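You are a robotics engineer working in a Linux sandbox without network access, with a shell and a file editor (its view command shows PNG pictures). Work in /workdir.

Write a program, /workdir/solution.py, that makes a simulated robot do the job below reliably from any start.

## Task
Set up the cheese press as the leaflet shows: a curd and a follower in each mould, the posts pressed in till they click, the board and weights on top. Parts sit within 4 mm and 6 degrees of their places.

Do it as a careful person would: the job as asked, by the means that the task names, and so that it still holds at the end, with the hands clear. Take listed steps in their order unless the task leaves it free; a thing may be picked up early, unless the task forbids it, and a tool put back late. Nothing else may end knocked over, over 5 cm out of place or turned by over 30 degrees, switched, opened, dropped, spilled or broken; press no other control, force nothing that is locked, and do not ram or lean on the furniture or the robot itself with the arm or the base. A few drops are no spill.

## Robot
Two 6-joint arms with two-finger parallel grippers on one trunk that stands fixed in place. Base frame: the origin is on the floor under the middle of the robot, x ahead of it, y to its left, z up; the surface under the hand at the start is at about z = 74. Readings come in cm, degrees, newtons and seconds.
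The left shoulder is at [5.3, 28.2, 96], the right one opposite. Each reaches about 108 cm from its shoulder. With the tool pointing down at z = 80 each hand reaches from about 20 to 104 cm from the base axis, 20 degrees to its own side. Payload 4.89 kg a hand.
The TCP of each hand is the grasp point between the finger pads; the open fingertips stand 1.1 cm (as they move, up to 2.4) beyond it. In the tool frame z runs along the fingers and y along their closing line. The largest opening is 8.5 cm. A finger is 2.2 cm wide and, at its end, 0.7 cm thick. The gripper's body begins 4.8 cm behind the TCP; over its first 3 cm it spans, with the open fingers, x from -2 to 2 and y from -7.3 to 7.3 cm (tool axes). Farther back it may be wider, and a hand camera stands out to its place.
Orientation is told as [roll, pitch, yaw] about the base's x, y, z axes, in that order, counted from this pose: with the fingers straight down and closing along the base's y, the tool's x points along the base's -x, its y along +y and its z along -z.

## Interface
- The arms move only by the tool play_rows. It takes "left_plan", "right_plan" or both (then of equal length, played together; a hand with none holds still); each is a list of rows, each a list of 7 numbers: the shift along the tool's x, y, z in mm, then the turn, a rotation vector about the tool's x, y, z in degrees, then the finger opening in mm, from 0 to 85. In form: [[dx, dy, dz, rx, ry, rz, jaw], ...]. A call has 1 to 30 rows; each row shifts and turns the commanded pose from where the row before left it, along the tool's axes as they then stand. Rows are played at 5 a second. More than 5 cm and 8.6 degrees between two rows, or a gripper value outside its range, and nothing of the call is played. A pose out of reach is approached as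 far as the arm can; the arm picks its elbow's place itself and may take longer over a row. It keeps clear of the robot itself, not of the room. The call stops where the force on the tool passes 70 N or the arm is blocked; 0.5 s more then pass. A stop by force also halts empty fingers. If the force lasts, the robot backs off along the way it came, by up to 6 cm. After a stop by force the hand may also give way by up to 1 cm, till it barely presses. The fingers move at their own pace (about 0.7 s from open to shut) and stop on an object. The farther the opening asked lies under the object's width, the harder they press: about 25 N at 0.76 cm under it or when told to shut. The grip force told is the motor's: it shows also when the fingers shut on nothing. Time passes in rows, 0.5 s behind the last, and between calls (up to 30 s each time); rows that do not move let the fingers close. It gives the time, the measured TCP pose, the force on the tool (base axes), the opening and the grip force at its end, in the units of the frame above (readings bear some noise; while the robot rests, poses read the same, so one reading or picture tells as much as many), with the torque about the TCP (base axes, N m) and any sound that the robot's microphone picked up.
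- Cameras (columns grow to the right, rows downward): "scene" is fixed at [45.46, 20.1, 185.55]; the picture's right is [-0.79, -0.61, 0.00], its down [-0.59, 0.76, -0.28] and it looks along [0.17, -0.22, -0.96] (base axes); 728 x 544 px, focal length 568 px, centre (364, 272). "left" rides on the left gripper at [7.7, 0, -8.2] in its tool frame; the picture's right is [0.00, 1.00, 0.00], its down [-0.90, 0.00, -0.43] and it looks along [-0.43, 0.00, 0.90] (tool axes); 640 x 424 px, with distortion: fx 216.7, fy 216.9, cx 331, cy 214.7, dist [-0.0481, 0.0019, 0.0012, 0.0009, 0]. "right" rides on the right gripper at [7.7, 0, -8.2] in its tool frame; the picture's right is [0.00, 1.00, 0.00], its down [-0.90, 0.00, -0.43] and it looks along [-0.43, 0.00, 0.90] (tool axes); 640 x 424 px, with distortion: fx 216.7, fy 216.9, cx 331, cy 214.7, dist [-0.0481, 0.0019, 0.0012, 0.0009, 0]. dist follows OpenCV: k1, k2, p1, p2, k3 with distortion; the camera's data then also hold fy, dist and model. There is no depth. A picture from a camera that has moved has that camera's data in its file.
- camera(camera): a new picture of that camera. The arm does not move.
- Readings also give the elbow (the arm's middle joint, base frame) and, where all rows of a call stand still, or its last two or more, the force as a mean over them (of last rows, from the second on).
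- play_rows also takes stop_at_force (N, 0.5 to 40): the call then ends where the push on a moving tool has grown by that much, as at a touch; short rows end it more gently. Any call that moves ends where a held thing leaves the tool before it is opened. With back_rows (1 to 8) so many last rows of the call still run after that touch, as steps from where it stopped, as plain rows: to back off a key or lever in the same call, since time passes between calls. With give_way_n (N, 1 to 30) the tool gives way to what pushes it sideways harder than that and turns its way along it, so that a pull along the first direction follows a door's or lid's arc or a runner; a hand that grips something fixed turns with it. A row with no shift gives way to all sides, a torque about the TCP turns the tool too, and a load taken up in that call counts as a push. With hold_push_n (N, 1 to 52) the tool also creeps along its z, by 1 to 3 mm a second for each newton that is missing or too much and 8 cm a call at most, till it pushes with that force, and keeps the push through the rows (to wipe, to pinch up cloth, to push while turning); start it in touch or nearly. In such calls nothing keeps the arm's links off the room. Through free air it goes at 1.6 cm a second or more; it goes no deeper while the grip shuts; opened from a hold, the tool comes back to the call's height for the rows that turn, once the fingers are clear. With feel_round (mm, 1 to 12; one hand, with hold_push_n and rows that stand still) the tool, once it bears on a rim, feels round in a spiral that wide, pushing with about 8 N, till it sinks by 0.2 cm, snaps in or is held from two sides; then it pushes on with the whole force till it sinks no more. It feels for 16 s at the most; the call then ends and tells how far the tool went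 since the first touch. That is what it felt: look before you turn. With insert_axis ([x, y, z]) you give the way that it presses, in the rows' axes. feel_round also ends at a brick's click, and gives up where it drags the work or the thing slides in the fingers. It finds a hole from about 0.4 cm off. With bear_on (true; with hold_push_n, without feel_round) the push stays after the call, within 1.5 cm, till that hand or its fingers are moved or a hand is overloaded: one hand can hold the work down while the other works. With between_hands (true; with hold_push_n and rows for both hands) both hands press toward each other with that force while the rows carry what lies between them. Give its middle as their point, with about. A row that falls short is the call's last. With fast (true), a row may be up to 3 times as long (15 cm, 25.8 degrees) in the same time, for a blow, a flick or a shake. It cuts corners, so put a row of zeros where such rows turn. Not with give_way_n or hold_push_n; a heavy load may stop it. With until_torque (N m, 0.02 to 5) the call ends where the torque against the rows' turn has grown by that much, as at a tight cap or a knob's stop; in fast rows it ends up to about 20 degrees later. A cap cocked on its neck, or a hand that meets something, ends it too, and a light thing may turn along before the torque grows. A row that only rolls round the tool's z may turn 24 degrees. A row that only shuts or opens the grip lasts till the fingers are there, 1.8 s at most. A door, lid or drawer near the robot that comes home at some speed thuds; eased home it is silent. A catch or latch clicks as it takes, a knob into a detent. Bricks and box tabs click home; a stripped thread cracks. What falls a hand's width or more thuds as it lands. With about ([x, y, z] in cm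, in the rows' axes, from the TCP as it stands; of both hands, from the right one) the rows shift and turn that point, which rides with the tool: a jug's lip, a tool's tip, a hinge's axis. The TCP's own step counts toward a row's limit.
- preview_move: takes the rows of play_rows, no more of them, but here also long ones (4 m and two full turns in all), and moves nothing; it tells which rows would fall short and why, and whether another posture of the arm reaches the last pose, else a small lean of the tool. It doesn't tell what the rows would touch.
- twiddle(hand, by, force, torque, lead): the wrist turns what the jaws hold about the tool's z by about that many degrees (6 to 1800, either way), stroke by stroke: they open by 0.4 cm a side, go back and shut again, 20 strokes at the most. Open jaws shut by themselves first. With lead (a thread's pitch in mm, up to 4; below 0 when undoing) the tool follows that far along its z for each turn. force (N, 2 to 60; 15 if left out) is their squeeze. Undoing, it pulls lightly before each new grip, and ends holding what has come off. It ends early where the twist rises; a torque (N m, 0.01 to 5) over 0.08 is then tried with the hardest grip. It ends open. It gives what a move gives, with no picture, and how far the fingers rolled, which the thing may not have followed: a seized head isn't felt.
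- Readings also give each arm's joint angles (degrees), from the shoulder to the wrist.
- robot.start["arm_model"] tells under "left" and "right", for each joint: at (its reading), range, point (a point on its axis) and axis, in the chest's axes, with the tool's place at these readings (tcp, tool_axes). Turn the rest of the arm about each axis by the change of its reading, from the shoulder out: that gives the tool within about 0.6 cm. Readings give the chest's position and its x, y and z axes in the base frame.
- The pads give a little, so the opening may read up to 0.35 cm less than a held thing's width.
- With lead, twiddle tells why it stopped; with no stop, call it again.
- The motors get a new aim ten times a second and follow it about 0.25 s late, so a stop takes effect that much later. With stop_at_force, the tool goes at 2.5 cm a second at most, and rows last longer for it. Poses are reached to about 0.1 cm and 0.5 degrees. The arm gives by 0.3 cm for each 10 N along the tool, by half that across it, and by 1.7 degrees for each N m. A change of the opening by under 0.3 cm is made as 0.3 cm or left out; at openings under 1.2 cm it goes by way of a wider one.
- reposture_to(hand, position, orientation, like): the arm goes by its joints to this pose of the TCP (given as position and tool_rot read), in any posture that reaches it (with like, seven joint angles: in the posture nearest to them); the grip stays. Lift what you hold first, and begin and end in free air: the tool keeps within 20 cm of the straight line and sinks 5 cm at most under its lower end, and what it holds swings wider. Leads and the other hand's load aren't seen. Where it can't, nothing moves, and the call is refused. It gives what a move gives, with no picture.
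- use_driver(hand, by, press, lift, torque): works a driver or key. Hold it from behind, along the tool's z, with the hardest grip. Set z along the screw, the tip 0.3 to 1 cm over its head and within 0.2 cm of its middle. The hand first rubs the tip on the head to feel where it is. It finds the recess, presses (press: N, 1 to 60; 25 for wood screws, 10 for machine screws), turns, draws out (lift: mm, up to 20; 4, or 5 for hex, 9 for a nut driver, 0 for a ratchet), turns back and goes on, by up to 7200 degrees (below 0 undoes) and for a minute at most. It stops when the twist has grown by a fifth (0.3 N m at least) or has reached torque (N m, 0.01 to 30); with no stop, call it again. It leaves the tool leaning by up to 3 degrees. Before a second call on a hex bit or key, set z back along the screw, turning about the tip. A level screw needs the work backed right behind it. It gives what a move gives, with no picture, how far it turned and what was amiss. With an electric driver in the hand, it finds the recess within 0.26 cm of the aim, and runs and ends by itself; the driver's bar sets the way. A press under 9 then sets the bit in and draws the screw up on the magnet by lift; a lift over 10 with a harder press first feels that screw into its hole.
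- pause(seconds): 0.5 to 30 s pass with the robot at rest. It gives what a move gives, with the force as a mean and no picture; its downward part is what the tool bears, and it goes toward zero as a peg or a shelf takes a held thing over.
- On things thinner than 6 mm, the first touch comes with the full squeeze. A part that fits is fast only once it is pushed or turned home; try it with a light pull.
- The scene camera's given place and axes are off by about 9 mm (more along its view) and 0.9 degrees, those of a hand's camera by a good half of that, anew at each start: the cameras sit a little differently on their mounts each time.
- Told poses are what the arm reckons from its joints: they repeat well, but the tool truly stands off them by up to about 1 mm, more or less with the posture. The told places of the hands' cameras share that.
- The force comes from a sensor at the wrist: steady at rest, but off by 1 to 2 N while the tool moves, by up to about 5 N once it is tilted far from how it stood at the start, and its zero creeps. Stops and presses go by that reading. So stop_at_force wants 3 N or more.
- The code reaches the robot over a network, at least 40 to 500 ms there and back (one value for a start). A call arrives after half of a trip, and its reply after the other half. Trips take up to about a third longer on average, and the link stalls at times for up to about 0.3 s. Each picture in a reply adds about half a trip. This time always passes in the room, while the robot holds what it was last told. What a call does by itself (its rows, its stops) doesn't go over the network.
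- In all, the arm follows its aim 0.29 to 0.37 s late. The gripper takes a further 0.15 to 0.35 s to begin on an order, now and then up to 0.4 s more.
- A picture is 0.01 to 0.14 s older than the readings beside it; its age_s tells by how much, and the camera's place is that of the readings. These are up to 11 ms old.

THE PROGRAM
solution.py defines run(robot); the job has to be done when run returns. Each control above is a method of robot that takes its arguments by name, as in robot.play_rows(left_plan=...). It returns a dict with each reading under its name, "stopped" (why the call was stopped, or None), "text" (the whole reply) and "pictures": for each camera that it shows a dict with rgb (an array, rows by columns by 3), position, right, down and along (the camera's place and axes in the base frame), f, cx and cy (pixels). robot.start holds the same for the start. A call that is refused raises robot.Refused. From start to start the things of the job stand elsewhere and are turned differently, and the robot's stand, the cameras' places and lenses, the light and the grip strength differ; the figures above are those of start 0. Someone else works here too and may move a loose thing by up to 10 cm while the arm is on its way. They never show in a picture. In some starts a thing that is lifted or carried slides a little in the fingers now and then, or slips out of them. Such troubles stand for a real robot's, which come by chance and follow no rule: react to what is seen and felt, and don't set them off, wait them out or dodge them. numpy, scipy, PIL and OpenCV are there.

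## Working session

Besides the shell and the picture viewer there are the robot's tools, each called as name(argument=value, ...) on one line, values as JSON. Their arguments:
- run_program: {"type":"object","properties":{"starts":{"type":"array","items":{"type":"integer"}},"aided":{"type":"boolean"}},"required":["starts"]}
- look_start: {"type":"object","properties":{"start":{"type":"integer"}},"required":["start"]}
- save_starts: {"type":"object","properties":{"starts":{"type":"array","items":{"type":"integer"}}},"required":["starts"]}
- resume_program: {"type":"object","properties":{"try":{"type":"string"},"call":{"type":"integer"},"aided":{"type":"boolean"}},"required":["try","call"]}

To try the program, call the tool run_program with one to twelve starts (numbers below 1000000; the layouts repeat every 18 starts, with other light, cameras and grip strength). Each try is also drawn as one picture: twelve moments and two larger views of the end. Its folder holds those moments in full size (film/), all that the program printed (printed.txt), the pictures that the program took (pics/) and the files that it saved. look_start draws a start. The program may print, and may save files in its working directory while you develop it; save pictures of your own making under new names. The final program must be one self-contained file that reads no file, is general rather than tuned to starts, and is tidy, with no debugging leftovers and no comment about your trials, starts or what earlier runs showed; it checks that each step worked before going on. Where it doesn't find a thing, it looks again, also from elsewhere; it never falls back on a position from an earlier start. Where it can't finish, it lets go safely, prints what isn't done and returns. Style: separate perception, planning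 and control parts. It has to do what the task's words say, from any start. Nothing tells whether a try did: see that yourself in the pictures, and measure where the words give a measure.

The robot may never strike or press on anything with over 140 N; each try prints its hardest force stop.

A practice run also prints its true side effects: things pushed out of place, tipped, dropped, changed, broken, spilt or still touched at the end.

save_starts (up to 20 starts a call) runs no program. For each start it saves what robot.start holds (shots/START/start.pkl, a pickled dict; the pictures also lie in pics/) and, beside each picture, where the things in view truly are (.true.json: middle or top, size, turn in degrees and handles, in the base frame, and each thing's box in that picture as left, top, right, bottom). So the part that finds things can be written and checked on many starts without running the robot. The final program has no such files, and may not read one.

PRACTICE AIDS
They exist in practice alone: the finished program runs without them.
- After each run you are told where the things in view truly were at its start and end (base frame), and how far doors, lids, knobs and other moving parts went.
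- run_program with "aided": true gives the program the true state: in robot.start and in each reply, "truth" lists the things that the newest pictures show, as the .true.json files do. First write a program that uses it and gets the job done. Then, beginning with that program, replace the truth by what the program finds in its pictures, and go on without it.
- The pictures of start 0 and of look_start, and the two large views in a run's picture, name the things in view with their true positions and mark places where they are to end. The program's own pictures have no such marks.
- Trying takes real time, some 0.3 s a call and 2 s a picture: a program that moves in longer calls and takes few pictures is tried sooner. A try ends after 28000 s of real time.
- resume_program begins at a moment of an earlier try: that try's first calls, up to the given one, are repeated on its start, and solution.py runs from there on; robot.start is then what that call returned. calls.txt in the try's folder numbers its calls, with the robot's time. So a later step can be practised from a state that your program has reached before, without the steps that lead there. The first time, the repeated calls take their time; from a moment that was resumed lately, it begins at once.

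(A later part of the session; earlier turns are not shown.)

```bash
cd /workdir; ls; ls src dev runs; wc -l src/*.py; cat src/a_geometry.py
```

```text
dev
mont.py
pics
runs
shots
solution.py
src
start0
tr.py
dev:
P.py
ba.py
c7.npy
col.py
geo.py
lib0.py
lib1.py
ov.py
show.py
t1.py
t2.py
t3.py

runs:
002_start0
003_start7

src:
a_geometry.py
b_perception.py
c_planning.py
d_control.py
  205 src/a_geometry.py
  437 src/b_perception.py
  321 src/c_planning.py
  107 src/d_control.py
 1070 total
"""Sets up the cheese press: pan, moulds, curds, followers, posts, board, weights.

Lengths are in cm, angles in degrees, forces in newtons. Poses are 4 x 4 matrices.
The file has five parts: geometry and models, perception, planning, control, the job.
"""
from dataclasses import dataclass, field
from functools import lru_cache
from itertools import product

import cv2
import numpy as np
from scipy.spatial import ConvexHull
from scipy.spatial.transform import Rotation

# =============================================================================
# Geometry and models
# =============================================================================

TABLE_Z = 74.0
UP = np.array([0.0, 0.0, 1.0])
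TOOL_DOWN = np.diag([-1.0, 1.0, -1.0, 1.0])


def frame(axes=np.eye(3), origin=(0, 0, 0)):
    pose = np.eye(4)
    pose[:3, :3], pose[:3, 3] = axes, origin
    return pose


def shift(x=0.0, y=0.0, z=0.0):
    return frame(origin=(x, y, z))


def turn(x=0.0, y=0.0, z=0.0):
    return frame(cv2.Rodrigues(np.radians([x, y, z], dtype=float))[0])


def small_move(step):
    """The pose for a shift and a rotation vector."""
    return shift(*step[:3]) @ turn(*step[3:6])


def inverse(pose):
    return frame(pose[:3, :3].T, -pose[:3, :3].T @ pose[:3, 3])


def apply(pose, points):
    return np.asarray(points, float) @ pose[:3, :3].T + pose[:3, 3]


def rotation_vector(pose):
    return Rotation.from_matrix(pose[:3, :3]).as_rotvec(degrees=True)


def norm(vectors):
    return np.linalg.norm(vectors, axis=-1)


def wrap(angle, period=360.0):
    return (angle + period / 2) % period - period / 2


def heading(pose):
    return np.degrees(np.arctan2(-pose[0, 1], pose[1, 1]))


def tilt(pose):
    return np.degrees(np.arccos(np.clip(pose[2, 2], -1, 1)))


def swing(source, target):
    """The least rotation that takes one unit vector to another."""
    axis = np.cross(source, target)
    angle = np.degrees(np.arctan2(norm(axis), source @ target))
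    return turn(*(axis / norm(axis) * angle)) if norm(axis) > 1e-9 else turn(x=angle)


def circle(radius, z, x=0.0, y=0.0, count=40):
    angle = np.linspace(0, 2 * np.pi, count, endpoint=False)
    return np.c_[x + radius * np.cos(angle), y + radius * np.sin(angle), np.full(count, z)]


def lathe(*profile, x=0.0):
    """The corners of a convex body of revolution, from (radius, height) pairs."""
    return np.vstack([circle(radius, z, x) for radius, z in profile])


def box(xs, ys, zs):
    return np.array([(x, y, z) for x in xs for y in ys for z in zs], float)


def polyline(corners, z, spacing=0.4):
    """Points along a level chain of corners, and for each a step to its right."""
    points, steps = [], []
    for start, end in zip(np.array(corners[:-1], float), np.array(corners[1:], float)):
        length = norm(end - start)
        along = (end - start) / length
        for distance in np.arange(spacing, length - spacing / 2, spacing):
            points.append([*(start + along * distance), z])
            steps.append([along[1], -along[0], 0.0])
    return np.array(points), np.array(steps)


def rectangle(half_x, half_y, z):
    signs = [(-1, -1), (1, -1), (1, 1), (-1, 1), (-1, -1)]
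    return polyline([(a * half_x, b * half_y) for a, b in signs], z)


def opening(radius, z, x=0.0, y=0.0):
    """Points round the rim of a hole, and for each a step into it."""
    points = circle(radius, z, x, y)
    return points, ([x, y, z] - points) / radius


@dataclass(eq=False)
class Shape:
    """A rigid part. Its origin is the middle of its underside; z is up when it stands."""
    name: str
    colour: str
    solids: list                                  # convex pieces, as their corners
    rims: list = field(default_factory=list)      # edges of the top face, used for the outline
    holes: list = field(default_factory=list)     # dark openings in the top face
    period: float = 0.0                           # turn after which it is the same; 0 if round
    reversible: bool = False                      # the same upside down

    def __post_init__(self):
        self.corners = np.vstack(self.solids)
        self.height = self.corners[:, 2].max()
        self.middle = np.array([0.0, 0.0, self.height / 2])
        self.radius = norm(self.corners[:, :2]).max()
        self.faces = [np.unique(ConvexHull(solid[::2] if len(solid) > 16 else solid)
                                .equations.round(4), axis=0) for solid in self.solids]

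    def distance(self, points):
        """How far points, given in the shape's frame, lie outside it at the least."""
        return np.min([(points @ f[:, :3].T + f[:, 3]).max(axis=-1) for f in self.faces], axis=0)


BASE_TOP = 3.0
SOCKETS = [(x, y) for x in (-9.8, 9.8) for y in (-4.5, 4.5)]
RAIL_Y = 4.8
PAN_FLOOR = 0.4
PAN_WALL_Y = 4.06
RINGS = (-3.85, 3.85)
MOULD_FLOOR = 0.4
TENON = 1.5
BOARD_TOP = 1.4
PEGS = (0.0, -6.1, 6.1)
RACK_TOP = 2.6
RACK_SLOTS = (-7.5, -2.5, 2.5, 7.5)

BASE = Shape("base", "wood", [box((-12.2, 12.2), (-7, 7), (0, BASE_TOP))],
             rims=[rectangle(12.2, 7, BASE_TOP)],
             holes=[opening(0.65, BASE_TOP, *at) for at in SOCKETS], period=180)
PAN = Shape("drip pan", "steel",
            [box((-7.8, 7.8), (-4.2, 4.2), (0, 2)), box((-1.4, 1.4), (-8.8, -4.2), (0, 2))],
            rims=[polyline([(1.4, -8.8), (1.4, -4.2), (7.8, -4.2), (7.8, 4.2), (-7.8, 4.2),
                            (-7.8, -4.2), (-1.4, -4.2), (-1.4, -8.8)], 2.0, 0.3)], period=360)
MOULD = Shape("mould", "white", [lathe((3, 0), (3, 6.6))], holes=[opening(2.75, 6.6)])
CURD = Shape("curd", "cream", [lathe((2.1, 0), (2.45, 0.4), (2.45, 3.6), (2.1, 4))],
             reversible=True)
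FOLLOWER = Shape("follower", "blue", [lathe((2.55, 0), (2.55, 1)), lathe((1.3, 1), (1.3, 5.8))])
POST = Shape("post", "brown", [lathe((0.8, TENON), (0.8, 15.7), (0.55, 16.1)),
                               lathe((0.45, 0), (0.6, 0.2), (0.6, TENON))])
BOARD = Shape("board", "wood",
              [box((-11.8, 11.8), (-6.4, 6.4), (0, BOARD_TOP))]
              + [lathe((0.65, BOARD_TOP), (0.65, 4.5), (0.45, 4.8), x=x) for x in PEGS],
              rims=[rectangle(11.8, 6.4, BOARD_TOP)],
              holes=[opening(0.95, BOARD_TOP, *at) for at in SOCKETS], period=180)
WEIGHT = Shape("weight", "iron", [lathe((2.75, 0), (2.75, 2.7))], holes=[opening(0.8, 2.7)],
               reversible=True)
RACK = Shape("rack", "wood", [box((-10, 10), (-3, 3), (0, RACK_TOP))],
             rims=[rectangle(10, 3, RACK_TOP)], period=180)
LEAFLET = Shape("leaflet", "paper",
                [np.vstack([box((-10.2, 10.2), (-21.1, 21.1), (0, 0.4)),
                            box((4.7,), (-21.1, 21.1), (26.5,))])],
                period=360)


def fingertip(width):
    """How far the fingertips stand beyond the TCP at this opening."""
    return np.sqrt(32.66 - (width / 2 - 0.58) ** 2) - 3.28


def gripper_solids(width):
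    """The fingers, their links and the palm as convex pieces in the tool frame."""
    tip, inner = fingertip(width), width / 2
    finger = np.vstack([box((-1.1, 1.1), (inner, inner + 0.75), (tip,)),
                        box((-1.1, 1.1), (inner, inner + 1.5), (tip - 3.0, tip - 3.9))])
    links = np.vstack([box((-1.4, 1.4), (inner + 0.1, inner + 1.6), (tip - 3.9,)),
                       box((-1.9, 1.9), (inner + 0.1, inner + 3.1), (tip - 4.6, tip - 5.6)),
                       box((-1.9, 1.9), (0.6, 6.6), (-7.8,))])
    palm = np.vstack([box((-2, 2), (-2, 2), (-4.8,)), lathe((3.8, -7.8), (3.8, -15))])
    return [finger, finger * [1, -1, 1], links, links * [1, -1, 1], palm]


@lru_cache(maxsize=None)
def gripper_shape(width):
    return Shape("gripper", "iron", gripper_solids(width))


CAMERA_BODY = box((3.5, 10.5), (-2.5, 2.5), (-12.5, -7.0))
CAMERA_EYE = np.array([7.7, 0.0, -8.2])
```

```bash
cd /workdir; cat src/b_perception.py
```

```text
# =============================================================================
# Perception
# =============================================================================

@dataclass(eq=False)
class Thing:
    shape: Shape
    pose: np.ndarray
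    match: float = 0.0      # share of its edges that the last pictures bore out

    @property
    def middle(self):
        return apply(self.pose, self.shape.middle)


def ramp(value, low, high):
    return np.clip((value - low) / (high - low), 0, 1)


def greyness(red, blue):
    return ramp(red, 0.07, 0.14) * ramp(red, 0.40, 0.31) * ramp(blue, -0.16, -0.08)


# Each colour as a function of redness, blueness and brightness against the table's green.
COLOURS = {
    "table": lambda r, b, v: ramp(abs(r), 0.12, 0.07) * ramp(abs(b), 0.16, 0.10),
    "wood": lambda r, b, v: ramp(r, 0.10, 0.18) * ramp(b, -0.04, -0.10),
    "brown": lambda r, b, v: ramp(r - b, 0.30, 0.90),
    "blue": lambda r, b, v: ramp(b - r, 0.18, 0.45),
    "steel": lambda r, b, v: greyness(r, b) * ramp(b, -0.04, 0.04),
    "white": lambda r, b, v: greyness(r, b) * (0.6 + 0.4 * ramp(v, -0.3, 0.1)),
    "paper": lambda r, b, v: ramp(r, 0.07, 0.14),
    "cream": lambda r, b, v: (ramp(r, 0.08, 0.16) * ramp(r, 0.42, 0.33) * ramp(b, -0.24, -0.16)
                              * ramp(v - 2 * b, -0.35, -0.05)),
    "iron": lambda r, b, v: ramp(r + b, 0.10, 0.24) * ramp(b, -0.02, 0.06) * ramp(v, 0.0, -0.35),
}
# The mix of red, green and blue in which a top face stands out from its surroundings.
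CHANNELS = {"wood": (0.8, 0.2, 0.0), "steel": (0.3, 0.0, 0.7)}


def log_colour(rgb):
    level = np.log(cv2.GaussianBlur(rgb.astype(np.float32), (0, 0), 0.8) + 8)
    return np.dstack([level[..., 0] - level[..., 1], level[..., 2] - level[..., 1], level[..., 1]])


def table_colour(colour):
    """The typical colour of the green table top in a picture, or None if little of it shows."""
    red, blue, level = colour[::3, ::3].transpose(2, 0, 1)
    green = (red < -0.13) & (red > -0.6) & (blue > -0.3) & (blue < 0.03) & (level > 3.8)
    return np.median(colour[::3, ::3][green], axis=0) if green.mean() > 0.03 else None


class View:
    """A picture with its camera. mount corrects the camera's told pose."""

    def __init__(self, picture, mount, usual_green=None):
        left, _, right = np.linalg.svd(np.array([picture[k] for k in ("right", "down", "along")]).T)
        self.told = frame(left @ right, picture["position"])
        self.pose = self.told @ mount
        self.focal = np.array([picture["f"], picture.get("fy", picture["f"])])
        self.centre = np.array([picture["cx"], picture["cy"]]) - 0.5
        self.lens = picture.get("dist", np.zeros(5))
        self.rgb = cv2.GaussianBlur(np.asarray(picture["rgb"], np.float32), (0, 0), 0.6)
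        colour = log_colour(np.asarray(picture["rgb"]))
        greens = (table_colour(colour), usual_green, np.median(colour, axis=(0, 1)))
        self.green = next(green for green in greens if green is not None)
        self.colour = colour - self.green
        self.tool = None        # for a hand's camera: the tool's pose
        self.gripper = []       # and the gripper, as a thing that hides others
        self._cues = {}

    def cue(self, colour):
        """For each pixel, how well it fits this colour (0 to 1)."""
        if colour not in self._cues:
            self._cues[colour] = COLOURS[colour](*self.colour.transpose(2, 0, 1)).astype(np.float32)
        return self._cues[colour]

    def project(self, points):
        local = apply(inverse(self.pose), points)
        depth = np.maximum(local[..., 2], 0.01)
        x, y = local[..., 0] / depth, local[..., 1] / depth
        k1, k2, p1, p2, k3 = self.lens
        r2 = np.minimum(x * x + y * y, 6.0)
        gain = 1 + r2 * (k1 + r2 * (k2 + r2 * k3)) + np.clip(2 * (p1 * y + p2 * x), -0.1, 0.1)
        return np.stack([x * gain + p2 * r2, y * gain + p1 * r2], -1) * self.focal + self.centre

    def holds(self, pixels, border=3):
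        return np.all((pixels > border) & (pixels < np.array(self.rgb.shape[1::-1]) - border), -1)

    def sees(self, points, others):
        """Which points lie in the picture, hidden neither by the gripper nor by other things."""
        seen = self.holds(self.project(points))
        for thing in self.gripper + list(others):
            local = inverse(thing.pose)
            eye, ends = apply(local, self.pose[:3, 3]), apply(local, points)
            for faces in thing.shape.faces:
                seen &= ~pierces(eye, ends, faces, 0.12)
        return seen


def sample(image, pixels):
    pixels = np.clip(pixels, -9999, 9999).astype(np.float32)
    return cv2.remap(image, pixels[..., 0], pixels[..., 1], cv2.INTER_LINEAR,
                     borderMode=cv2.BORDER_REPLICATE)


def pierces(eye, ends, faces, margin):
    """Which lines of sight pass through a convex piece before they get to their ends."""
    start = faces[:, :3] @ eye + faces[:, 3] - margin
    rate = (ends - eye) @ faces[:, :3].T + 1e-12
    crossing = -start / rate
    enter = np.where(rate < 0, crossing, 0).max(axis=1)
    leave = np.where(rate > 0, crossing, 1).min(axis=1)
    return np.maximum(enter, 0) < np.minimum(leave, 1 - 3 * abs(margin) / norm(ends - eye))


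def silhouette(view, solid, pose):
    """Points on the outline of a convex piece, with the outward directions in the picture."""
    pixels = view.project(apply(pose, solid))
    hull = cv2.convexHull(np.clip(pixels, -2000, 2000).astype(np.float32), returnPoints=False)[:, 0]
    hull = np.append(hull, hull[0])
    sides = np.diff(pixels[hull], axis=0)
    run = np.append(0, np.cumsum(norm(sides) + 1e-9))
    at = np.linspace(0, run[-1], int(np.clip(run[-1] / 2.5, 8, 200)), endpoint=False)
    side = np.searchsorted(run, at, "right") - 1
    share = (at - run[side]) / np.diff(run)[side]
    depth = np.maximum(apply(inverse(view.pose) @ pose, solid)[hull, 2], 0.01)
    share = (share * depth[side] / (share * depth[side] + (1 - share) * depth[side + 1]))[:, None]
    points = solid[hull[side]] * (1 - share) + solid[hull[side + 1]] * share
    return points, sides[side, ::-1] * [1, -1] / np.diff(run)[side, None]


def top_edge(view, edge, pose):
    """Outward directions in the picture for an edge of the top face, and a weight for each."""
    points, steps = edge
    pixels = view.project(apply(pose, points))
    along = view.project(apply(pose, points + 0.01 * np.cross(UP, steps))) - pixels
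    across = view.project(apply(pose, points + 0.01 * steps)) - pixels
    normals = along[:, ::-1] * [1, -1] / (norm(along)[:, None] + 1e-12)
    spacing = norm(along) * 100 * norm(points[1] - points[0])
    return normals * np.sign((normals * across).sum(1))[:, None], np.minimum(spacing / 2, 1)


def model_edges(view, shape, pose):
    """The edges that a shape shows: points, directions, weights, and which are top edges."""
    eye = apply(inverse(pose), view.pose[:3, 3])
    found = []
    if not shape.rims:
        for index, solid in enumerate(shape.solids):
            points, normals = silhouette(view, solid, pose)
            found.append((points, normals, np.ones(len(points)), False, index))
    for edge in shape.rims + shape.holes:
        normals, weights = top_edge(view, edge, pose)
        sight = eye - edge[0]
        weights *= sight[:, 2] > 0.15 * norm(sight)
        if any(edge is rim for rim in shape.rims) and shape.colour == "wood":
            foot = view.project(apply(pose, edge[0] * [1, 1, 0]))
            flank = ((foot - view.project(apply(pose, edge[0]))) * normals).sum(1)
            weights *= np.where((flank > 0.2) & (flank < 3.5), 0.1, 1)    # two edges blur into one
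        found.append((edge[0], normals, weights, True, 0))
    for points, _, weights, _, own in found:
        for index, faces in enumerate(shape.faces):
            if index != own:
                weights *= ~pierces(eye, points, faces, -0.02)
                if not shape.rims:
                    weights *= ~pierces(eye, 2 * points - eye, faces, -0.02)
    points, normals, weights = (np.concatenate([part[k] for part in found]) for k in range(3))
    on_top = np.concatenate([np.full(len(part[0]), part[3]) for part in found])
    return points, normals, weights, on_top


def find_edges(view, shape, pixels, normals, on_top, reach):
    """Searches along each direction for the shape's edge; gives its offset and its strength."""
    offsets = np.arange(-reach - 2, reach + 2.1, 0.5)
    lines = pixels[:, None] + offsets[:, None] * normals[:, None]
    aside = (normals[:, ::-1] * [1, -1])[:, None]
    rgb = sum(sample(view.rgb, lines + k * aside) for k in (-1, 0, 1)) / 3
    cue = sample(view.cue(shape.colour), lines)
    drop = (rgb[:, 3:-5] - rgb[:, 5:-3]) / (rgb.mean(axis=(1, 2), keepdims=True) + 30)
    inside, outside = np.maximum(cue[:, :-8], cue[:, 2:-6]), cue[:, 8:]
    top = on_top[:, None]
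    channel = CHANNELS.get(shape.colour, (0.33, 0.34, 0.33))
    slope = np.where(top, np.maximum(drop @ channel, 0), norm(drop) / 1.5)
    strength = slope * np.where(top, 0.3 + 0.7 * inside, inside * (1 - 0.75 * outside))
    offsets = offsets[4:-4]
    peak = np.zeros_like(slope, bool)
    peak[:, 1:-1] = (slope[:, 1:-1] >= slope[:, :-2]) & (slope[:, 1:-1] > slope[:, 2:])
    merit = np.sqrt(strength) * peak * np.exp(-0.5 * (offsets / reach) ** 2)
    rows, best = np.arange(len(pixels)), np.clip(merit.argmax(1), 1, len(offsets) - 2)
    before, at, after = (slope[rows, best + k] for k in (-1, 0, 1))
    fine = np.clip(0.25 * (after - before) / (2 * at - before - after + 1e-9), -0.25, 0.25)
    return offsets[best] + fine, ramp(strength[rows, best] * peak[rows, best], 0.004, 0.02)


@dataclass
class Edges:
    """A thing's edges as measured in one view."""
    points: np.ndarray      # on the model, in the base frame
    gains: np.ndarray       # pixels that the model's edge moves for each cm
    offsets: np.ndarray     # pixels from the model's edge to the picture's
    weights: np.ndarray
    expected: float         # the weight that all visible edges would have

    def slopes(self, pivot):
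        """How the edges move as the thing shifts along and turns about the pivot's axes."""
        lever = np.cross(self.points - pivot[:3, 3], self.gains)
        return np.c_[self.gains @ pivot[:3, :3], np.radians(lever @ pivot[:3, :3])]

    def trust(self, reach):
        return self.weights / (1 + (self.offsets / (0.3 * reach)) ** 2) ** 2


def measure_edges(view, shape, pose, others, reach):
    points, normals, weights, on_top = model_edges(view, shape, pose)
    points = apply(pose, points)
    weights = weights * view.sees(points, others)
    pixels = view.project(points)
    offsets, strength = find_edges(view, shape, pixels, normals, on_top, reach)
    gains = np.stack([((view.project(points + step) - pixels) * normals).sum(1) * 100
                      for step in np.eye(3) * 0.01], axis=1)
    return Edges(points, gains, offsets, weights * strength, weights.sum())


def borne_out(measured):
    """The share of the expected edges that the pictures show at their places."""
    hits = sum((edges.weights * ramp(abs(edges.offsets), 1.6, 0.8)).sum() for edges in measured)
    return hits / max(sum(edges.expected for edges in measured), 12.0)


def in_line(views, thing, others):
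    """Those of the others that stand near enough to a line of sight to hide the thing."""
    def near(view, other):
        sight, way = thing.middle - view.pose[:3, 3], other.middle - view.pose[:3, 3]
        gap = norm(way - sight * np.clip(way @ sight / (sight @ sight), 0, 1))
        return gap < 2 + sum(np.hypot(t.shape.radius, t.shape.height / 2) for t in (thing, other))
    return [o for o in others if o is not thing and any(near(view, o) for view in views)]


ON_TABLE = (3, 3, 0.001, 0.01, 0.01, 10)
ANYHOW = (3, 3, 1, 15, 15, 15)
WIDE, NARROW = (10, 7, 5, 3, 2, 2), (4, 3, 2, 2)


def fit(views, thing, others=(), spread=ON_TABLE, reaches=WIDE, pivot=None):
    """Fits a thing's pose to the edges in the views and returns it as a new Thing.

    spread tells how far it may be off along and about the pivot's axes.
    """
    pivot = shift(*thing.middle) if pivot is None else pivot
    others = in_line(views, thing, others)
    stiffness, step, pose = np.diag(1 / np.square(spread)), np.zeros(6), thing.pose
    for reach in reaches:
        normal, pull = stiffness.copy(), -stiffness @ step
        for view in views:
            edges = measure_edges(view, thing.shape, pose, others, reach)
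            slopes = edges.slopes(pivot @ shift(*step[:3]))
            weighted = slopes.T * edges.trust(reach) / (0.5 * reach) ** 2
            normal += weighted @ slopes
            pull += weighted @ edges.offsets
        step += np.linalg.solve(normal, pull)
        pose = pivot @ small_move(step) @ inverse(pivot) @ thing.pose
    match = borne_out([measure_edges(view, thing.shape, pose, others, 2) for view in views])
    return Thing(thing.shape, pose, match)


def fit_mount(views, things, others, spread, reaches):
    """Fits how a camera sits on its mount, along with the poses of the things that it saw.

    Corrects the views, and returns the mount, the things, and how well each view agrees.
    """
    mount, poses = inverse(views[0].told) @ views[0].pose, [thing.pose for thing in things]
    stiffness = np.diag(1 / np.square([0.7] * 6 + list(spread) * len(things)))
    total = np.zeros(len(stiffness))
    hiding = [in_line(views, thing, others) for thing in things]
    for reach in reaches:
        normal, pull, agreement = stiffness.copy(), -stiffness @ total, []
        for view in views:
            measured = [measure_edges(view, thing.shape, pose, near, reach)
                        for thing, pose, near in zip(things, poses, hiding)]
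            agreement.append(borne_out(measured))
            for index, edges in enumerate(measured):
                slopes = np.zeros((len(edges.points), len(total)))
                slopes[:, :6] = -edges.slopes(view.pose)
                slopes[:, 6 * index + 6:6 * index + 12] = edges.slopes(shift(*poses[index][:3, 3]))
                weighted = slopes.T * edges.trust(reach) / (0.5 * reach) ** 2
                normal += weighted @ slopes
                pull += weighted @ edges.offsets
        steps = np.linalg.solve(normal, pull).reshape(-1, 6)
        total += steps.ravel()
        mount = mount @ small_move(steps[0])
        poses = [frame((turn(*step[3:]) @ pose)[:3, :3], pose[:3, 3] + step[:3])
                 for pose, step in zip(poses, steps[1:])]
        for view in views:
            view.pose = view.told @ mount
    return mount, [Thing(t.shape, pose) for t, pose in zip(things, poses)], agreement


def colour_share(view, thing, others=()):
    """The share of a thing's visible inside that has its colour; None if it is mostly hidden."""
    mix = np.random.default_rng(0).dirichlet(np.full(3, 0.7), 120)
    points = []
    for solid in thing.shape.solids[:2]:
        picks = solid[np.random.default_rng(1).integers(len(solid), size=mix.shape)]
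        points.append(0.85 * (picks * mix[..., None]).sum(1) + 0.15 * solid.mean(0))
    points = apply(thing.pose, np.vstack(points))
    seen = view.sees(points, in_line([view], thing, others))
    if seen.mean() < 0.4:
        return None
    return float(sample(view.cue(thing.shape.colour), view.project(points[seen])[None]).mean())


class Chart:
    """A view redrawn as a map of a level plane."""
    CELL = 0.3

    def __init__(self, view, low, high, z):
        self.view, self.low, self.z = view, np.asarray(low, float), z
        xs, ys = (np.arange(a, b, self.CELL) for a, b in zip(low, high))
        self.points = np.stack(np.meshgrid(xs, ys, [z]), axis=-1)[:, :, 0]
        self.pixels = view.project(self.points)
        self.seen = view.holds(self.pixels, 0)

    def cue(self, colour):
        return sample(self.view.cue(colour), self.pixels) * self.seen

    def cells(self, points):
        """The cells behind which these points appear."""
        eye = self.view.pose[:3, 3]
        scale = (eye[2] - self.z) / np.maximum(eye[2] - points[:, 2:], 0.5)
        return (eye[:2] + (points[:, :2] - eye[:2]) * scale - self.low) / self.CELL

    def draw(self, things, size=None, corner=(0, 0)):
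        image = np.zeros(self.seen.shape if size is None else size, np.uint8)
        for thing in things:
            for solid in thing.shape.solids:
                cells = (self.cells(apply(thing.pose, solid)) - corner) * 8
                cv2.fillConvexPoly(image, cv2.convexHull(cells.astype(np.int32)), 1, shift=3)
        return image

    def slide(self, cue, thing, reach):
        """Slides the thing's silhouette over the cue; gives the best overlap and that pose."""
        cells, room = self.cells(apply(thing.pose, thing.shape.corners)), int(reach / self.CELL)
        corner = np.floor(cells.min(0)).astype(int) - 4
        size = np.minimum(np.ceil(cells.max(0)).astype(int) + 5 - corner, 300)
        inside = self.draw([thing], size[::-1], corner)
        band = cv2.dilate(inside, cv2.getStructuringElement(cv2.MORPH_ELLIPSE, (7, 7))) - inside
        template = (inside / max(inside.sum(), 1) - 0.6 * band / max(band.sum(), 1))
        move = np.float32([[1, 0, room - corner[0]], [0, 1, room - corner[1]]])
        window = cv2.warpAffine(cue, move, tuple(int(n) for n in size + 2 * room))
        _, score, _, at = cv2.minMaxLoc(
            cv2.matchTemplate(window, template.astype(np.float32), cv2.TM_CCORR))
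        return score, shift(*(np.array(at) - room) * self.CELL) @ thing.pose


def find_table(view):
    """The corners of the table top's outline."""
    chart = Chart(view, (10, -110), (160, 110), TABLE_Z)
    green = cv2.morphologyEx((chart.cue("table") > 0.5).astype(np.uint8), cv2.MORPH_OPEN,
                             np.ones((5, 5), np.uint8))
    _, labels, stats, _ = cv2.connectedComponentsWithStats(cv2.dilate(green, np.ones((7, 7))))
    largest = (labels == 1 + stats[1:, cv2.CC_STAT_AREA].argmax()) & (green > 0)
    return cv2.convexHull(chart.points[largest][:, :2].astype(np.float32))[:, 0]


def inset(outline, point):
    """How far a point lies inside an outline."""
    return cv2.pointPolygonTest(outline, (float(point[0]), float(point[1])), True)


def resting(shape, attitude, at=(0, 0)):
    """The pose in which a shape lies on the table so turned, with its middle over a point."""
    middle = apply(attitude, shape.middle)
    lowest = apply(attitude, shape.corners)[:, 2].min()
    return shift(at[0] - middle[0], at[1] - middle[1], TABLE_Z - lowest) @ attitude


def attitudes(shape, fallen):
    """The ways in which a shape may stand on the table, or lie after a fall."""
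    if shape is LEAFLET:
        return [turn(z=angle) for angle in range(-45, 46, 3)]
    if shape.period:
        return [turn(z=angle) for angle in np.arange(0, shape.period, 5)]
    if not fallen:
        return [np.eye(4)]
    lean, step = (104.6 if shape is FOLLOWER else 90), (5 if shape is POST else 15)
    lying = [turn(z=angle) @ turn(y=lean) for angle in range(0, 360, step)]
    return lying if shape is POST else [np.eye(4)] + lying


def search(view, shape, table, known, around=None, fallen=False):
    """All places where the view shows this shape apart from the known things, best first."""
    low, high = (table.min(0) - 8, table.max(0) + 8) if around is None else (
        around[:2] - 16 - shape.radius, around[:2] + 16 + shape.radius)
    chart = Chart(view, low, high, TABLE_Z + (0.8 if shape is POST else min(shape.height / 2, 3)))
    on_table = cv2.fillConvexPoly(np.zeros(chart.seen.shape, np.uint8),
                                  ((table - chart.low) / chart.CELL).astype(np.int32), 1)
    cue = chart.cue(shape.colour) * (1 - chart.draw(known + view.gripper))
    if shape is not LEAFLET:
        cue *= cv2.dilate(on_table, np.ones((9, 9)))
    girth = min(np.ptp(shape.solids[0], axis=0)[:2])
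    mass = cv2.GaussianBlur(cue * on_table, (0, 0), 0.25 * girth / chart.CELL)
    reach = 8 if shape is POST else 0.6 * shape.radius
    guesses = []
    for _ in range(8 if shape.period else 60):
        _, most, _, cell = cv2.minMaxLoc(mass)
        if most < 0.4:
            break
        cv2.circle(mass, cell, int(1.4 * reach / chart.CELL), 0, -1)
        seed = chart.points[cell[1], cell[0]]
        tried = [chart.slide(cue, Thing(shape, resting(shape, attitude, seed)), reach)
                 for attitude in attitudes(shape, fallen)]
        ranked = sorted(tried[1:], key=lambda guess: -guess[0])
        guesses += tried[:1] + ranked[:4] if fallen else [max(tried, key=lambda guess: guess[0])]
    found = []
    for overlap, pose in sorted(guesses, key=lambda guess: -guess[0])[:40]:
        if overlap > 0.3:
            thing = fit([view], Thing(shape, pose), known, reaches=(6, 4, 3, 2))
            thing.match *= np.sqrt(overlap * (colour_share(view, thing, known) or 0))
            if inset(table, thing.middle) > -1:
                found.append(thing)
    distinct = []
    for thing in sorted(found, key=lambda thing: -thing.match):
        if all(norm(thing.middle - other.middle) > 0.8 * girth for other in distinct):
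            distinct.append(thing)
    return distinct


def gap_to_front(view, base):
    """The base's pose, turned so that the gap between its rails lies on its -y side."""
    def rail_contrast(side):
        grid = np.stack(np.meshgrid(np.linspace(-1.2, 1.2, 7), side * np.linspace(3.4, 6.2, 15),
                                    [BASE_TOP + 0.3]), axis=-1)[:, :, 0]
        profile = sample(view.rgb, view.project(apply(base.pose, grid))).mean(axis=(1, 2))
        return (np.linspace(profile[0], profile[-1], 15) - profile).max()
    return base.pose if rail_contrast(1) > rail_contrast(-1) else base.pose @ turn(z=180)
```

```bash
cd /workdir; cat src/c_planning.py
```

```text
# =============================================================================
# Planning
# =============================================================================

class Arm:
    """What one arm can reach, and where its links then are."""

    def __init__(self, start, side):
        model = start["arm_model"][side]
        chest = frame(np.array(start["chest axes"]).T, start["chest position"])
        joints, tcp = apply(chest, model["point"]), apply(chest, model["tcp"])
        across = chest[:3, :3] @ model["axis"][1]
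        self.side = side
        self.shoulder = joints[0]
        self.upper = norm(np.cross(joints[3] - joints[1], across))
        self.fore = norm(np.cross(joints[4] - joints[3], across))
        self.offset = abs((joints[5] - joints[0]) @ across) * -np.sign(self.shoulder[1])
        tool_axis = (tcp - joints[6]) / norm(tcp - joints[6])
        self.knuckle = norm(np.cross(joints[5] - tcp, tool_axis))
        self.tool_length = (tcp - joints[5]) @ tool_axis
        self.home = shift(32, 1.5 * self.shoulder[1], TABLE_Z + 32) @ TOOL_DOWN

    def bearing(self, point):
        way = point - self.shoulder
        return np.degrees(np.arctan2(way[1], way[0])
                          - np.arcsin(np.clip(self.offset / norm(way[:2]), -1, 1)))

    def _wrist(self, tool):
        hand = tool[:3, 3] - self.tool_length * tool[:3, 2]
        across = turn(z=self.bearing(hand))[:3, 1]
        knuckle = np.cross(tool[:3, 2], across)
        knuckle /= norm(knuckle) + 1e-9
        inner = hand - self.knuckle * knuckle
        return hand, inner, inner - self.offset * across, knuckle, across

    def strain(self, tool):
        """Zero for an easy pose, growing towards the arm's limits, infinite beyond them."""
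        _, _, wrist, knuckle, across = self._wrist(tool)
        span = norm(wrist - self.shoulder)
        slack = self.upper + self.fore - span
        roll = np.degrees(np.arccos(np.clip(-tool[:3, 0] @ knuckle, -1, 1)))
        if slack < 0.7 or span < 22 or roll > 168 or abs(tool[:3, 2] @ across) > 0.85:
            return np.inf
        return 2 * ramp(slack, 3, 0.7) + ramp(roll, 150, 168) + roll / 400

    def undersides(self, tool):
        """Points on the lower side of the wrist and the forearm."""
        hand, inner, wrist, _, across = self._wrist(tool)
        back = (self.shoulder - wrist) / norm(self.shoulder - wrist)
        centres = [hand, inner, (inner + wrist) / 2, wrist, wrist + 8 * back, wrist + 16 * back]
        return (np.array(centres)[:, None] + LINK_BALL).reshape(-1, 3)

    def yaw(self, tool):
        """The tool's turn about the upright, counted the way the wrist can follow."""
        bearing = self.bearing(tool[:3, 3] - self.tool_length * tool[:3, 2])
        return bearing + wrap(heading(swing(tool[:3, 2], -UP) @ tool) - bearing)


LINK_BALL = np.vstack([circle(6, -1, count=12), circle(4.2, -4.8, count=8), [[0, 0, -6]]])


def tool_pose(position, yaw, axis=-UP):
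    return shift(*position) @ swing(-UP, axis / norm(axis)) @ turn(z=yaw) @ TOOL_DOWN


def surface_points(solids, spacing):
    """Points spread over the surfaces of convex pieces, their corners among them."""
    corners, points = np.vstack([s[::4] if len(s) > 30 else s for s in solids]), []
    for solid in solids:
        for triangle in solid[ConvexHull(solid).simplices]:
            count = int(norm(triangle - np.roll(triangle, 1, 0)).max() / spacing * 1.5) + 1
            mix = np.array([(a, b, count - a - b)
                            for a in range(count + 1) for b in range(count + 1 - a)])
            points.append(mix @ triangle / count)
    points = np.vstack(points)
    return np.vstack([corners, points[np.unique(points // spacing, axis=0, return_index=True)[1]]])


@lru_cache(maxsize=None)
def shape_points(shape):
    return surface_points(shape.solids, 1.5)


@lru_cache(maxsize=None)
def hand_points(width):
    """Points on the fingers, and on the rest of the hand, in the tool frame."""
    solids = gripper_solids(width)
    return surface_points(solids[:2], 0.6), surface_points(solids[2:] + [CAMERA_BODY], 1.4)


class Terrain:
    """The height of everything on the table, as maps with ever wider margins."""
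    CELL, LOW, SIZE = 0.2, np.array([10.0, -100.0]), (1000, 700)
    MARGINS = (0.2, 0.6, 1.4, 2.4)

    def __init__(self, things):
        height = np.full(self.SIZE, TABLE_Z, np.float32)
        for thing in things:
            for solid, faces in zip(thing.shape.solids, thing.shape.faces):
                cells = (apply(thing.pose, solid)[:, :2] - self.LOW) / self.CELL
                mask = cv2.fillConvexPoly(np.zeros(self.SIZE, np.uint8),
                                          cv2.convexHull((cells * 8).astype(np.int32)), 1, shift=3)
                planes = faces @ inverse(thing.pose)
                planes = planes[planes[:, 2] > 0.2]
                spots = np.c_[columns, rows] * self.CELL + self.LOW
                top = (-(spots @ planes[:, :2].T + planes[:, 3]) / planes[:, 2]).min(axis=1)
                height[rows, columns] = np.maximum(height[rows, columns], top)
        sizes = [2 * round(margin / self.CELL) + 1 for margin in self.MARGINS]
        self.maps = [cv2.dilate(height, cv2.getStructuringElement(cv2.MORPH_ELLIPSE, (n, n)))
                     for n in sizes]

    def overlap(self, points, margin):
        """How far points must rise to be clear of everything, with the margin of that rank."""
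        cells = np.rint((points[:, :2] - self.LOW) / self.CELL).astype(int)
        cells = np.clip(cells, 0, np.array(self.SIZE[::-1]) - 1)
        return (self.maps[margin][cells[:, 1], cells[:, 0]] - points[:, 2]).max()


def pose_cost(arm, terrain, tool, width):
    """How awkward it is to come down to this pose from above; infinite if it can't be done."""
    cost = arm.strain(tool) + arm.strain(shift(z=4) @ tool)
    if cost == np.inf or tool[2, 2] > -0.45 or terrain.overlap(arm.undersides(tool), 3) > -1:
        return np.inf
    fingers, body = (apply(tool, points) for points in hand_points(width))
    for margin, penalty in enumerate((np.inf, 3.0, 1.0)):
        if (terrain.overlap(fingers, margin) > -0.1
                or terrain.overlap(body, margin + 1) > -0.3 * (margin + 1)):
            return cost + penalty
    return cost


def plan_path(arm, terrain, start, goal, width, load=None):
    """Up, across and down from one pose to another, over all that stands between.

    load is a Thing with its pose in the tool frame. Gives three lists of poses, or None.
    """
    points = list(hand_points(width))
    if load is not None:
        points.append(apply(load.pose, shape_points(load.shape)))
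    points = np.vstack(points)
    way, yaws = goal[:3, 3] - start[:3, 3], (arm.yaw(start), arm.yaw(goal))
    aside = np.cross(UP, way) / (norm(way[:2]) + 1e-9)
    for bend in (0, 6, -6, 12, -12, 20, -20):
        count = 3 + int(max(norm(way) + 2 * abs(bend), abs(yaws[1] - yaws[0]) / 4,
                            20 * norm(goal[:3, 2] - start[:3, 2])) / 1.5)
        shares = np.linspace(0, 1, count)
        poses = [tool_pose(start[:3, 3] + s * way + bend * np.sin(np.pi * s) * aside,
                           yaws[0] + s * (yaws[1] - yaws[0]),
                           start[:3, 2] + s * (goal[:3, 2] - start[:3, 2])) for s in shares]
        lifts = [max(0.0, terrain.overlap(np.vstack([apply(pose, points), arm.undersides(pose)]), 3)
                     + HEADROOM) for pose in poses]
        poses = [shift(z=lift) @ pose for lift, pose in zip(arch(shares, lifts), poses)]
        if all(arm.strain(pose) < np.inf for pose in poses[0 if lifts[0] else 1:]):
            return [[start, poses[0]], poses, [poses[-1], goal]]
    return None


HEADROOM = 2.5


def arch(xs, ys):
    """The lowest curve without dips that passes over all the points."""
    kept = []
    for point in zip(xs, ys):
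        while len(kept) > 1 and np.interp(kept[-1][0], *zip(kept[-2], point)) >= kept[-1][1]:
            kept.pop()
        kept.append(point)
    return np.interp(xs, *zip(*kept))


@dataclass(frozen=True)
class Grip:
    """A way to hold a part. The fingertips end at the point, in the part's frame."""
    point: tuple
    width: float
    approach: float         # the opening on the way to the part
    release: float          # the opening to let go with
    squeeze: float = 0.0    # the opening asked for while holding
    spins: tuple = tuple(range(0, 360, 15))
    cost: float = 0.0

    def tool(self, spin, pitch):
        """The tool's pose in the part's frame, leaning by pitch about the closing line."""
        corner = 1.1 * (np.cos(np.radians(pitch)) + abs(np.sin(np.radians(pitch))))
        return (shift(*self.point) @ shift(z=corner) @ turn(z=spin) @ turn(y=pitch) @ TOOL_DOWN
                @ shift(z=1.1 - fingertip(self.width)))


GRIPS = {
    PAN: [Grip((0, PAN_WALL_Y, 0.8), 0.28, 1.6, 1.3, spins=(0, 180)),
          Grip((0, -6.5, 0.25), 2.8, 5.0, 3.8, spins=(90, 270), cost=3)],
    MOULD: [Grip((0, 0, 4.2), 6.0, 7.8, 6.9)],
    CURD: [Grip((0, 0, 2.1), 4.9, 7.5, 5.8, squeeze=4.35)],
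    FOLLOWER: [Grip((0, 0, 2.8), 2.6, 5.5, 3.8)],
    POST: [Grip((0, 0, 12.8), 1.6, 3.4, 3.0)],
    BOARD: [Grip((0, 0, BOARD_TOP + 0.3), 1.3, 3.2, 2.6)],
    WEIGHT: [Grip((0, 0, 0.4), 5.5, 7.5, 6.5)],
}
PITCHES = (0, 10, 20, 30, 38, 45, 53, 60)


@dataclass
class Transfer:
    """How one arm takes a thing and brings it to a goal."""
    cost: float
    arm: Arm
    thing: Thing
    grip: Grip
    pick: np.ndarray
    place: np.ndarray

    @property
    def load(self):
        return Thing(self.thing.shape, inverse(self.pick) @ self.thing.pose)


def with_level_side(thing):
    """A round thing's pose, spun about its axis so that its y axis is level."""
    if thing.shape.period or tilt(thing.pose) < 1:
        return thing.pose
    return thing.pose @ turn(z=np.degrees(np.arctan2(thing.pose[2, 1], thing.pose[2, 0])))


def raised_clear(terrain, tool, width, most):
    """The pose, lifted by at most so much to get the fingertips off what is under them."""
    lift = terrain.overlap(apply(tool, hand_points(width)[0]), 0) + 0.2
    return shift(z=np.clip(lift, 0, most)) @ tool


def pick_options(arm, terrain, thing, grip, pitch):
    """The cost, spin and tool pose of each way to take the thing with this grip and pitch."""
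    lying = 45 < tilt(thing.pose)
    for spin in grip.spins:
        local = grip.tool(spin, pitch)
        tool = with_level_side(thing) @ local
        if abs(tool[2, 1]) > (0.1 if lying else 0.45):
            continue
        tool = raised_clear(terrain, tool, grip.width, 1.0 if lying else 0.0)
        cost = pose_cost(arm, terrain, tool, grip.approach) + 3 * abs(tool[2, 1])
        if cost < np.inf and thing.shape.distance(
                apply(local, hand_points(grip.width)[1])).min() > 0.05:
            yield cost, spin, tool


def place_options(arm, terrain, shape, goal, grip, pitch):
    for spin in grip.spins:
        tool = raised_clear(terrain, goal @ grip.tool(spin, pitch), grip.width,
                            5.0 if shape is CURD else 0.0)
        cost = pose_cost(arm, terrain, tool, grip.release)
        if cost < np.inf:
            yield cost, spin, tool


def plan_transfer(tools, thing, goal, others):
    """The easiest way to bring a thing to a goal in one go, or None.

    tools gives the present pose of each arm that may do it.
    """
    shape, terrain = thing.shape, Terrain([other for other in others if other is not thing])
    best = None
    for lean in PITCHES:
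        lean_cost = lean / 12
        if best is not None and best.cost < lean_cost:
            break
        options = []
        for arm, grip, pitch in product(tools, GRIPS[shape], {lean, -lean}):
            picks = list(pick_options(arm, terrain, thing, grip, pitch))
            places = list(place_options(arm, terrain, shape, goal, grip, pitch)) if picks else []
            yaw, yaws = arm.yaw(tools[arm]), [arm.yaw(tool) for _, _, tool in places]
            for pick_cost, pick_spin, pick in picks:
                pick_yaw = arm.yaw(pick)
                for (place_cost, spin, place), place_yaw in zip(places, yaws):
                    if not shape.period or (spin - pick_spin) % shape.period == 0:
                        turning = (abs(pick_yaw - yaw) + abs(place_yaw - pick_yaw)) / 300
                        cost = lean_cost + grip.cost + pick_cost + place_cost + turning
                        options.append(Transfer(cost, arm, thing, grip, pick, place))
        for option in sorted(options, key=lambda option: option.cost)[:6]:
            if best is not None and best.cost < option.cost:
                break
            if plan_path(option.arm, terrain, option.pick, option.place, option.grip.width,
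                         option.load):
                best = option
                break
    return best


def plan_press(tools, post, others):
    """The arm and the pose with which shut fingertips rest on top of a post, or None."""
    terrain, top = Terrain(others), apply(post.pose, POST.height * UP)
    options = []
    for arm, spin, lean, sign in product(tools, range(0, 360, 15), PITCHES, (1, -1)):
        corner = 1.0 * sign * (lean > 0)
        tool = (shift(*top) @ turn(z=spin) @ turn(y=sign * lean) @ TOOL_DOWN
                @ shift(corner, 0, -fingertip(0)))
        cost = (pose_cost(arm, terrain, shift(z=0.5) @ tool, 0.0) + lean / 8
                + abs(arm.yaw(tool) - arm.yaw(tools[arm])) / 300
                + norm(tool[:3, 3] - tools[arm][:3, 3]) / 100)
        options.append((cost, arm, tool))
    cost, arm, tool = min(options, key=lambda option: option[0])
    return (arm, tool) if cost < np.inf else None


def plan_look(arm, terrain, target, height, yaw=0.0, lean=0.0):
    """A pose from which the hand's camera sees the target from about that height above it.

    yaw is counted from the arm's bearing, and the tool leans outwards by lean.
    """
    bearing = arm.bearing(target)
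    outward, ahead = turn(z=bearing)[:3, 0], turn(z=bearing + yaw)[:3, 0]
    attitude = tool_pose((0, 0, 0), bearing + yaw, np.tan(np.radians(lean)) * outward - UP)
    for back in range(0, 40, 2):
        eye = target + height * (UP - 0.1 * ahead) - (back + height * lean / 80) * outward
        tool = shift(*(eye - apply(attitude, CAMERA_EYE))) @ attitude
        points = np.vstack([apply(tool, np.vstack(hand_points(8.5))), arm.undersides(tool)])
        tool = shift(z=max(0.0, terrain.overlap(points, 3) + HEADROOM + 1)) @ tool
        if arm.strain(tool) < 1.8:
            return tool
    return None
```

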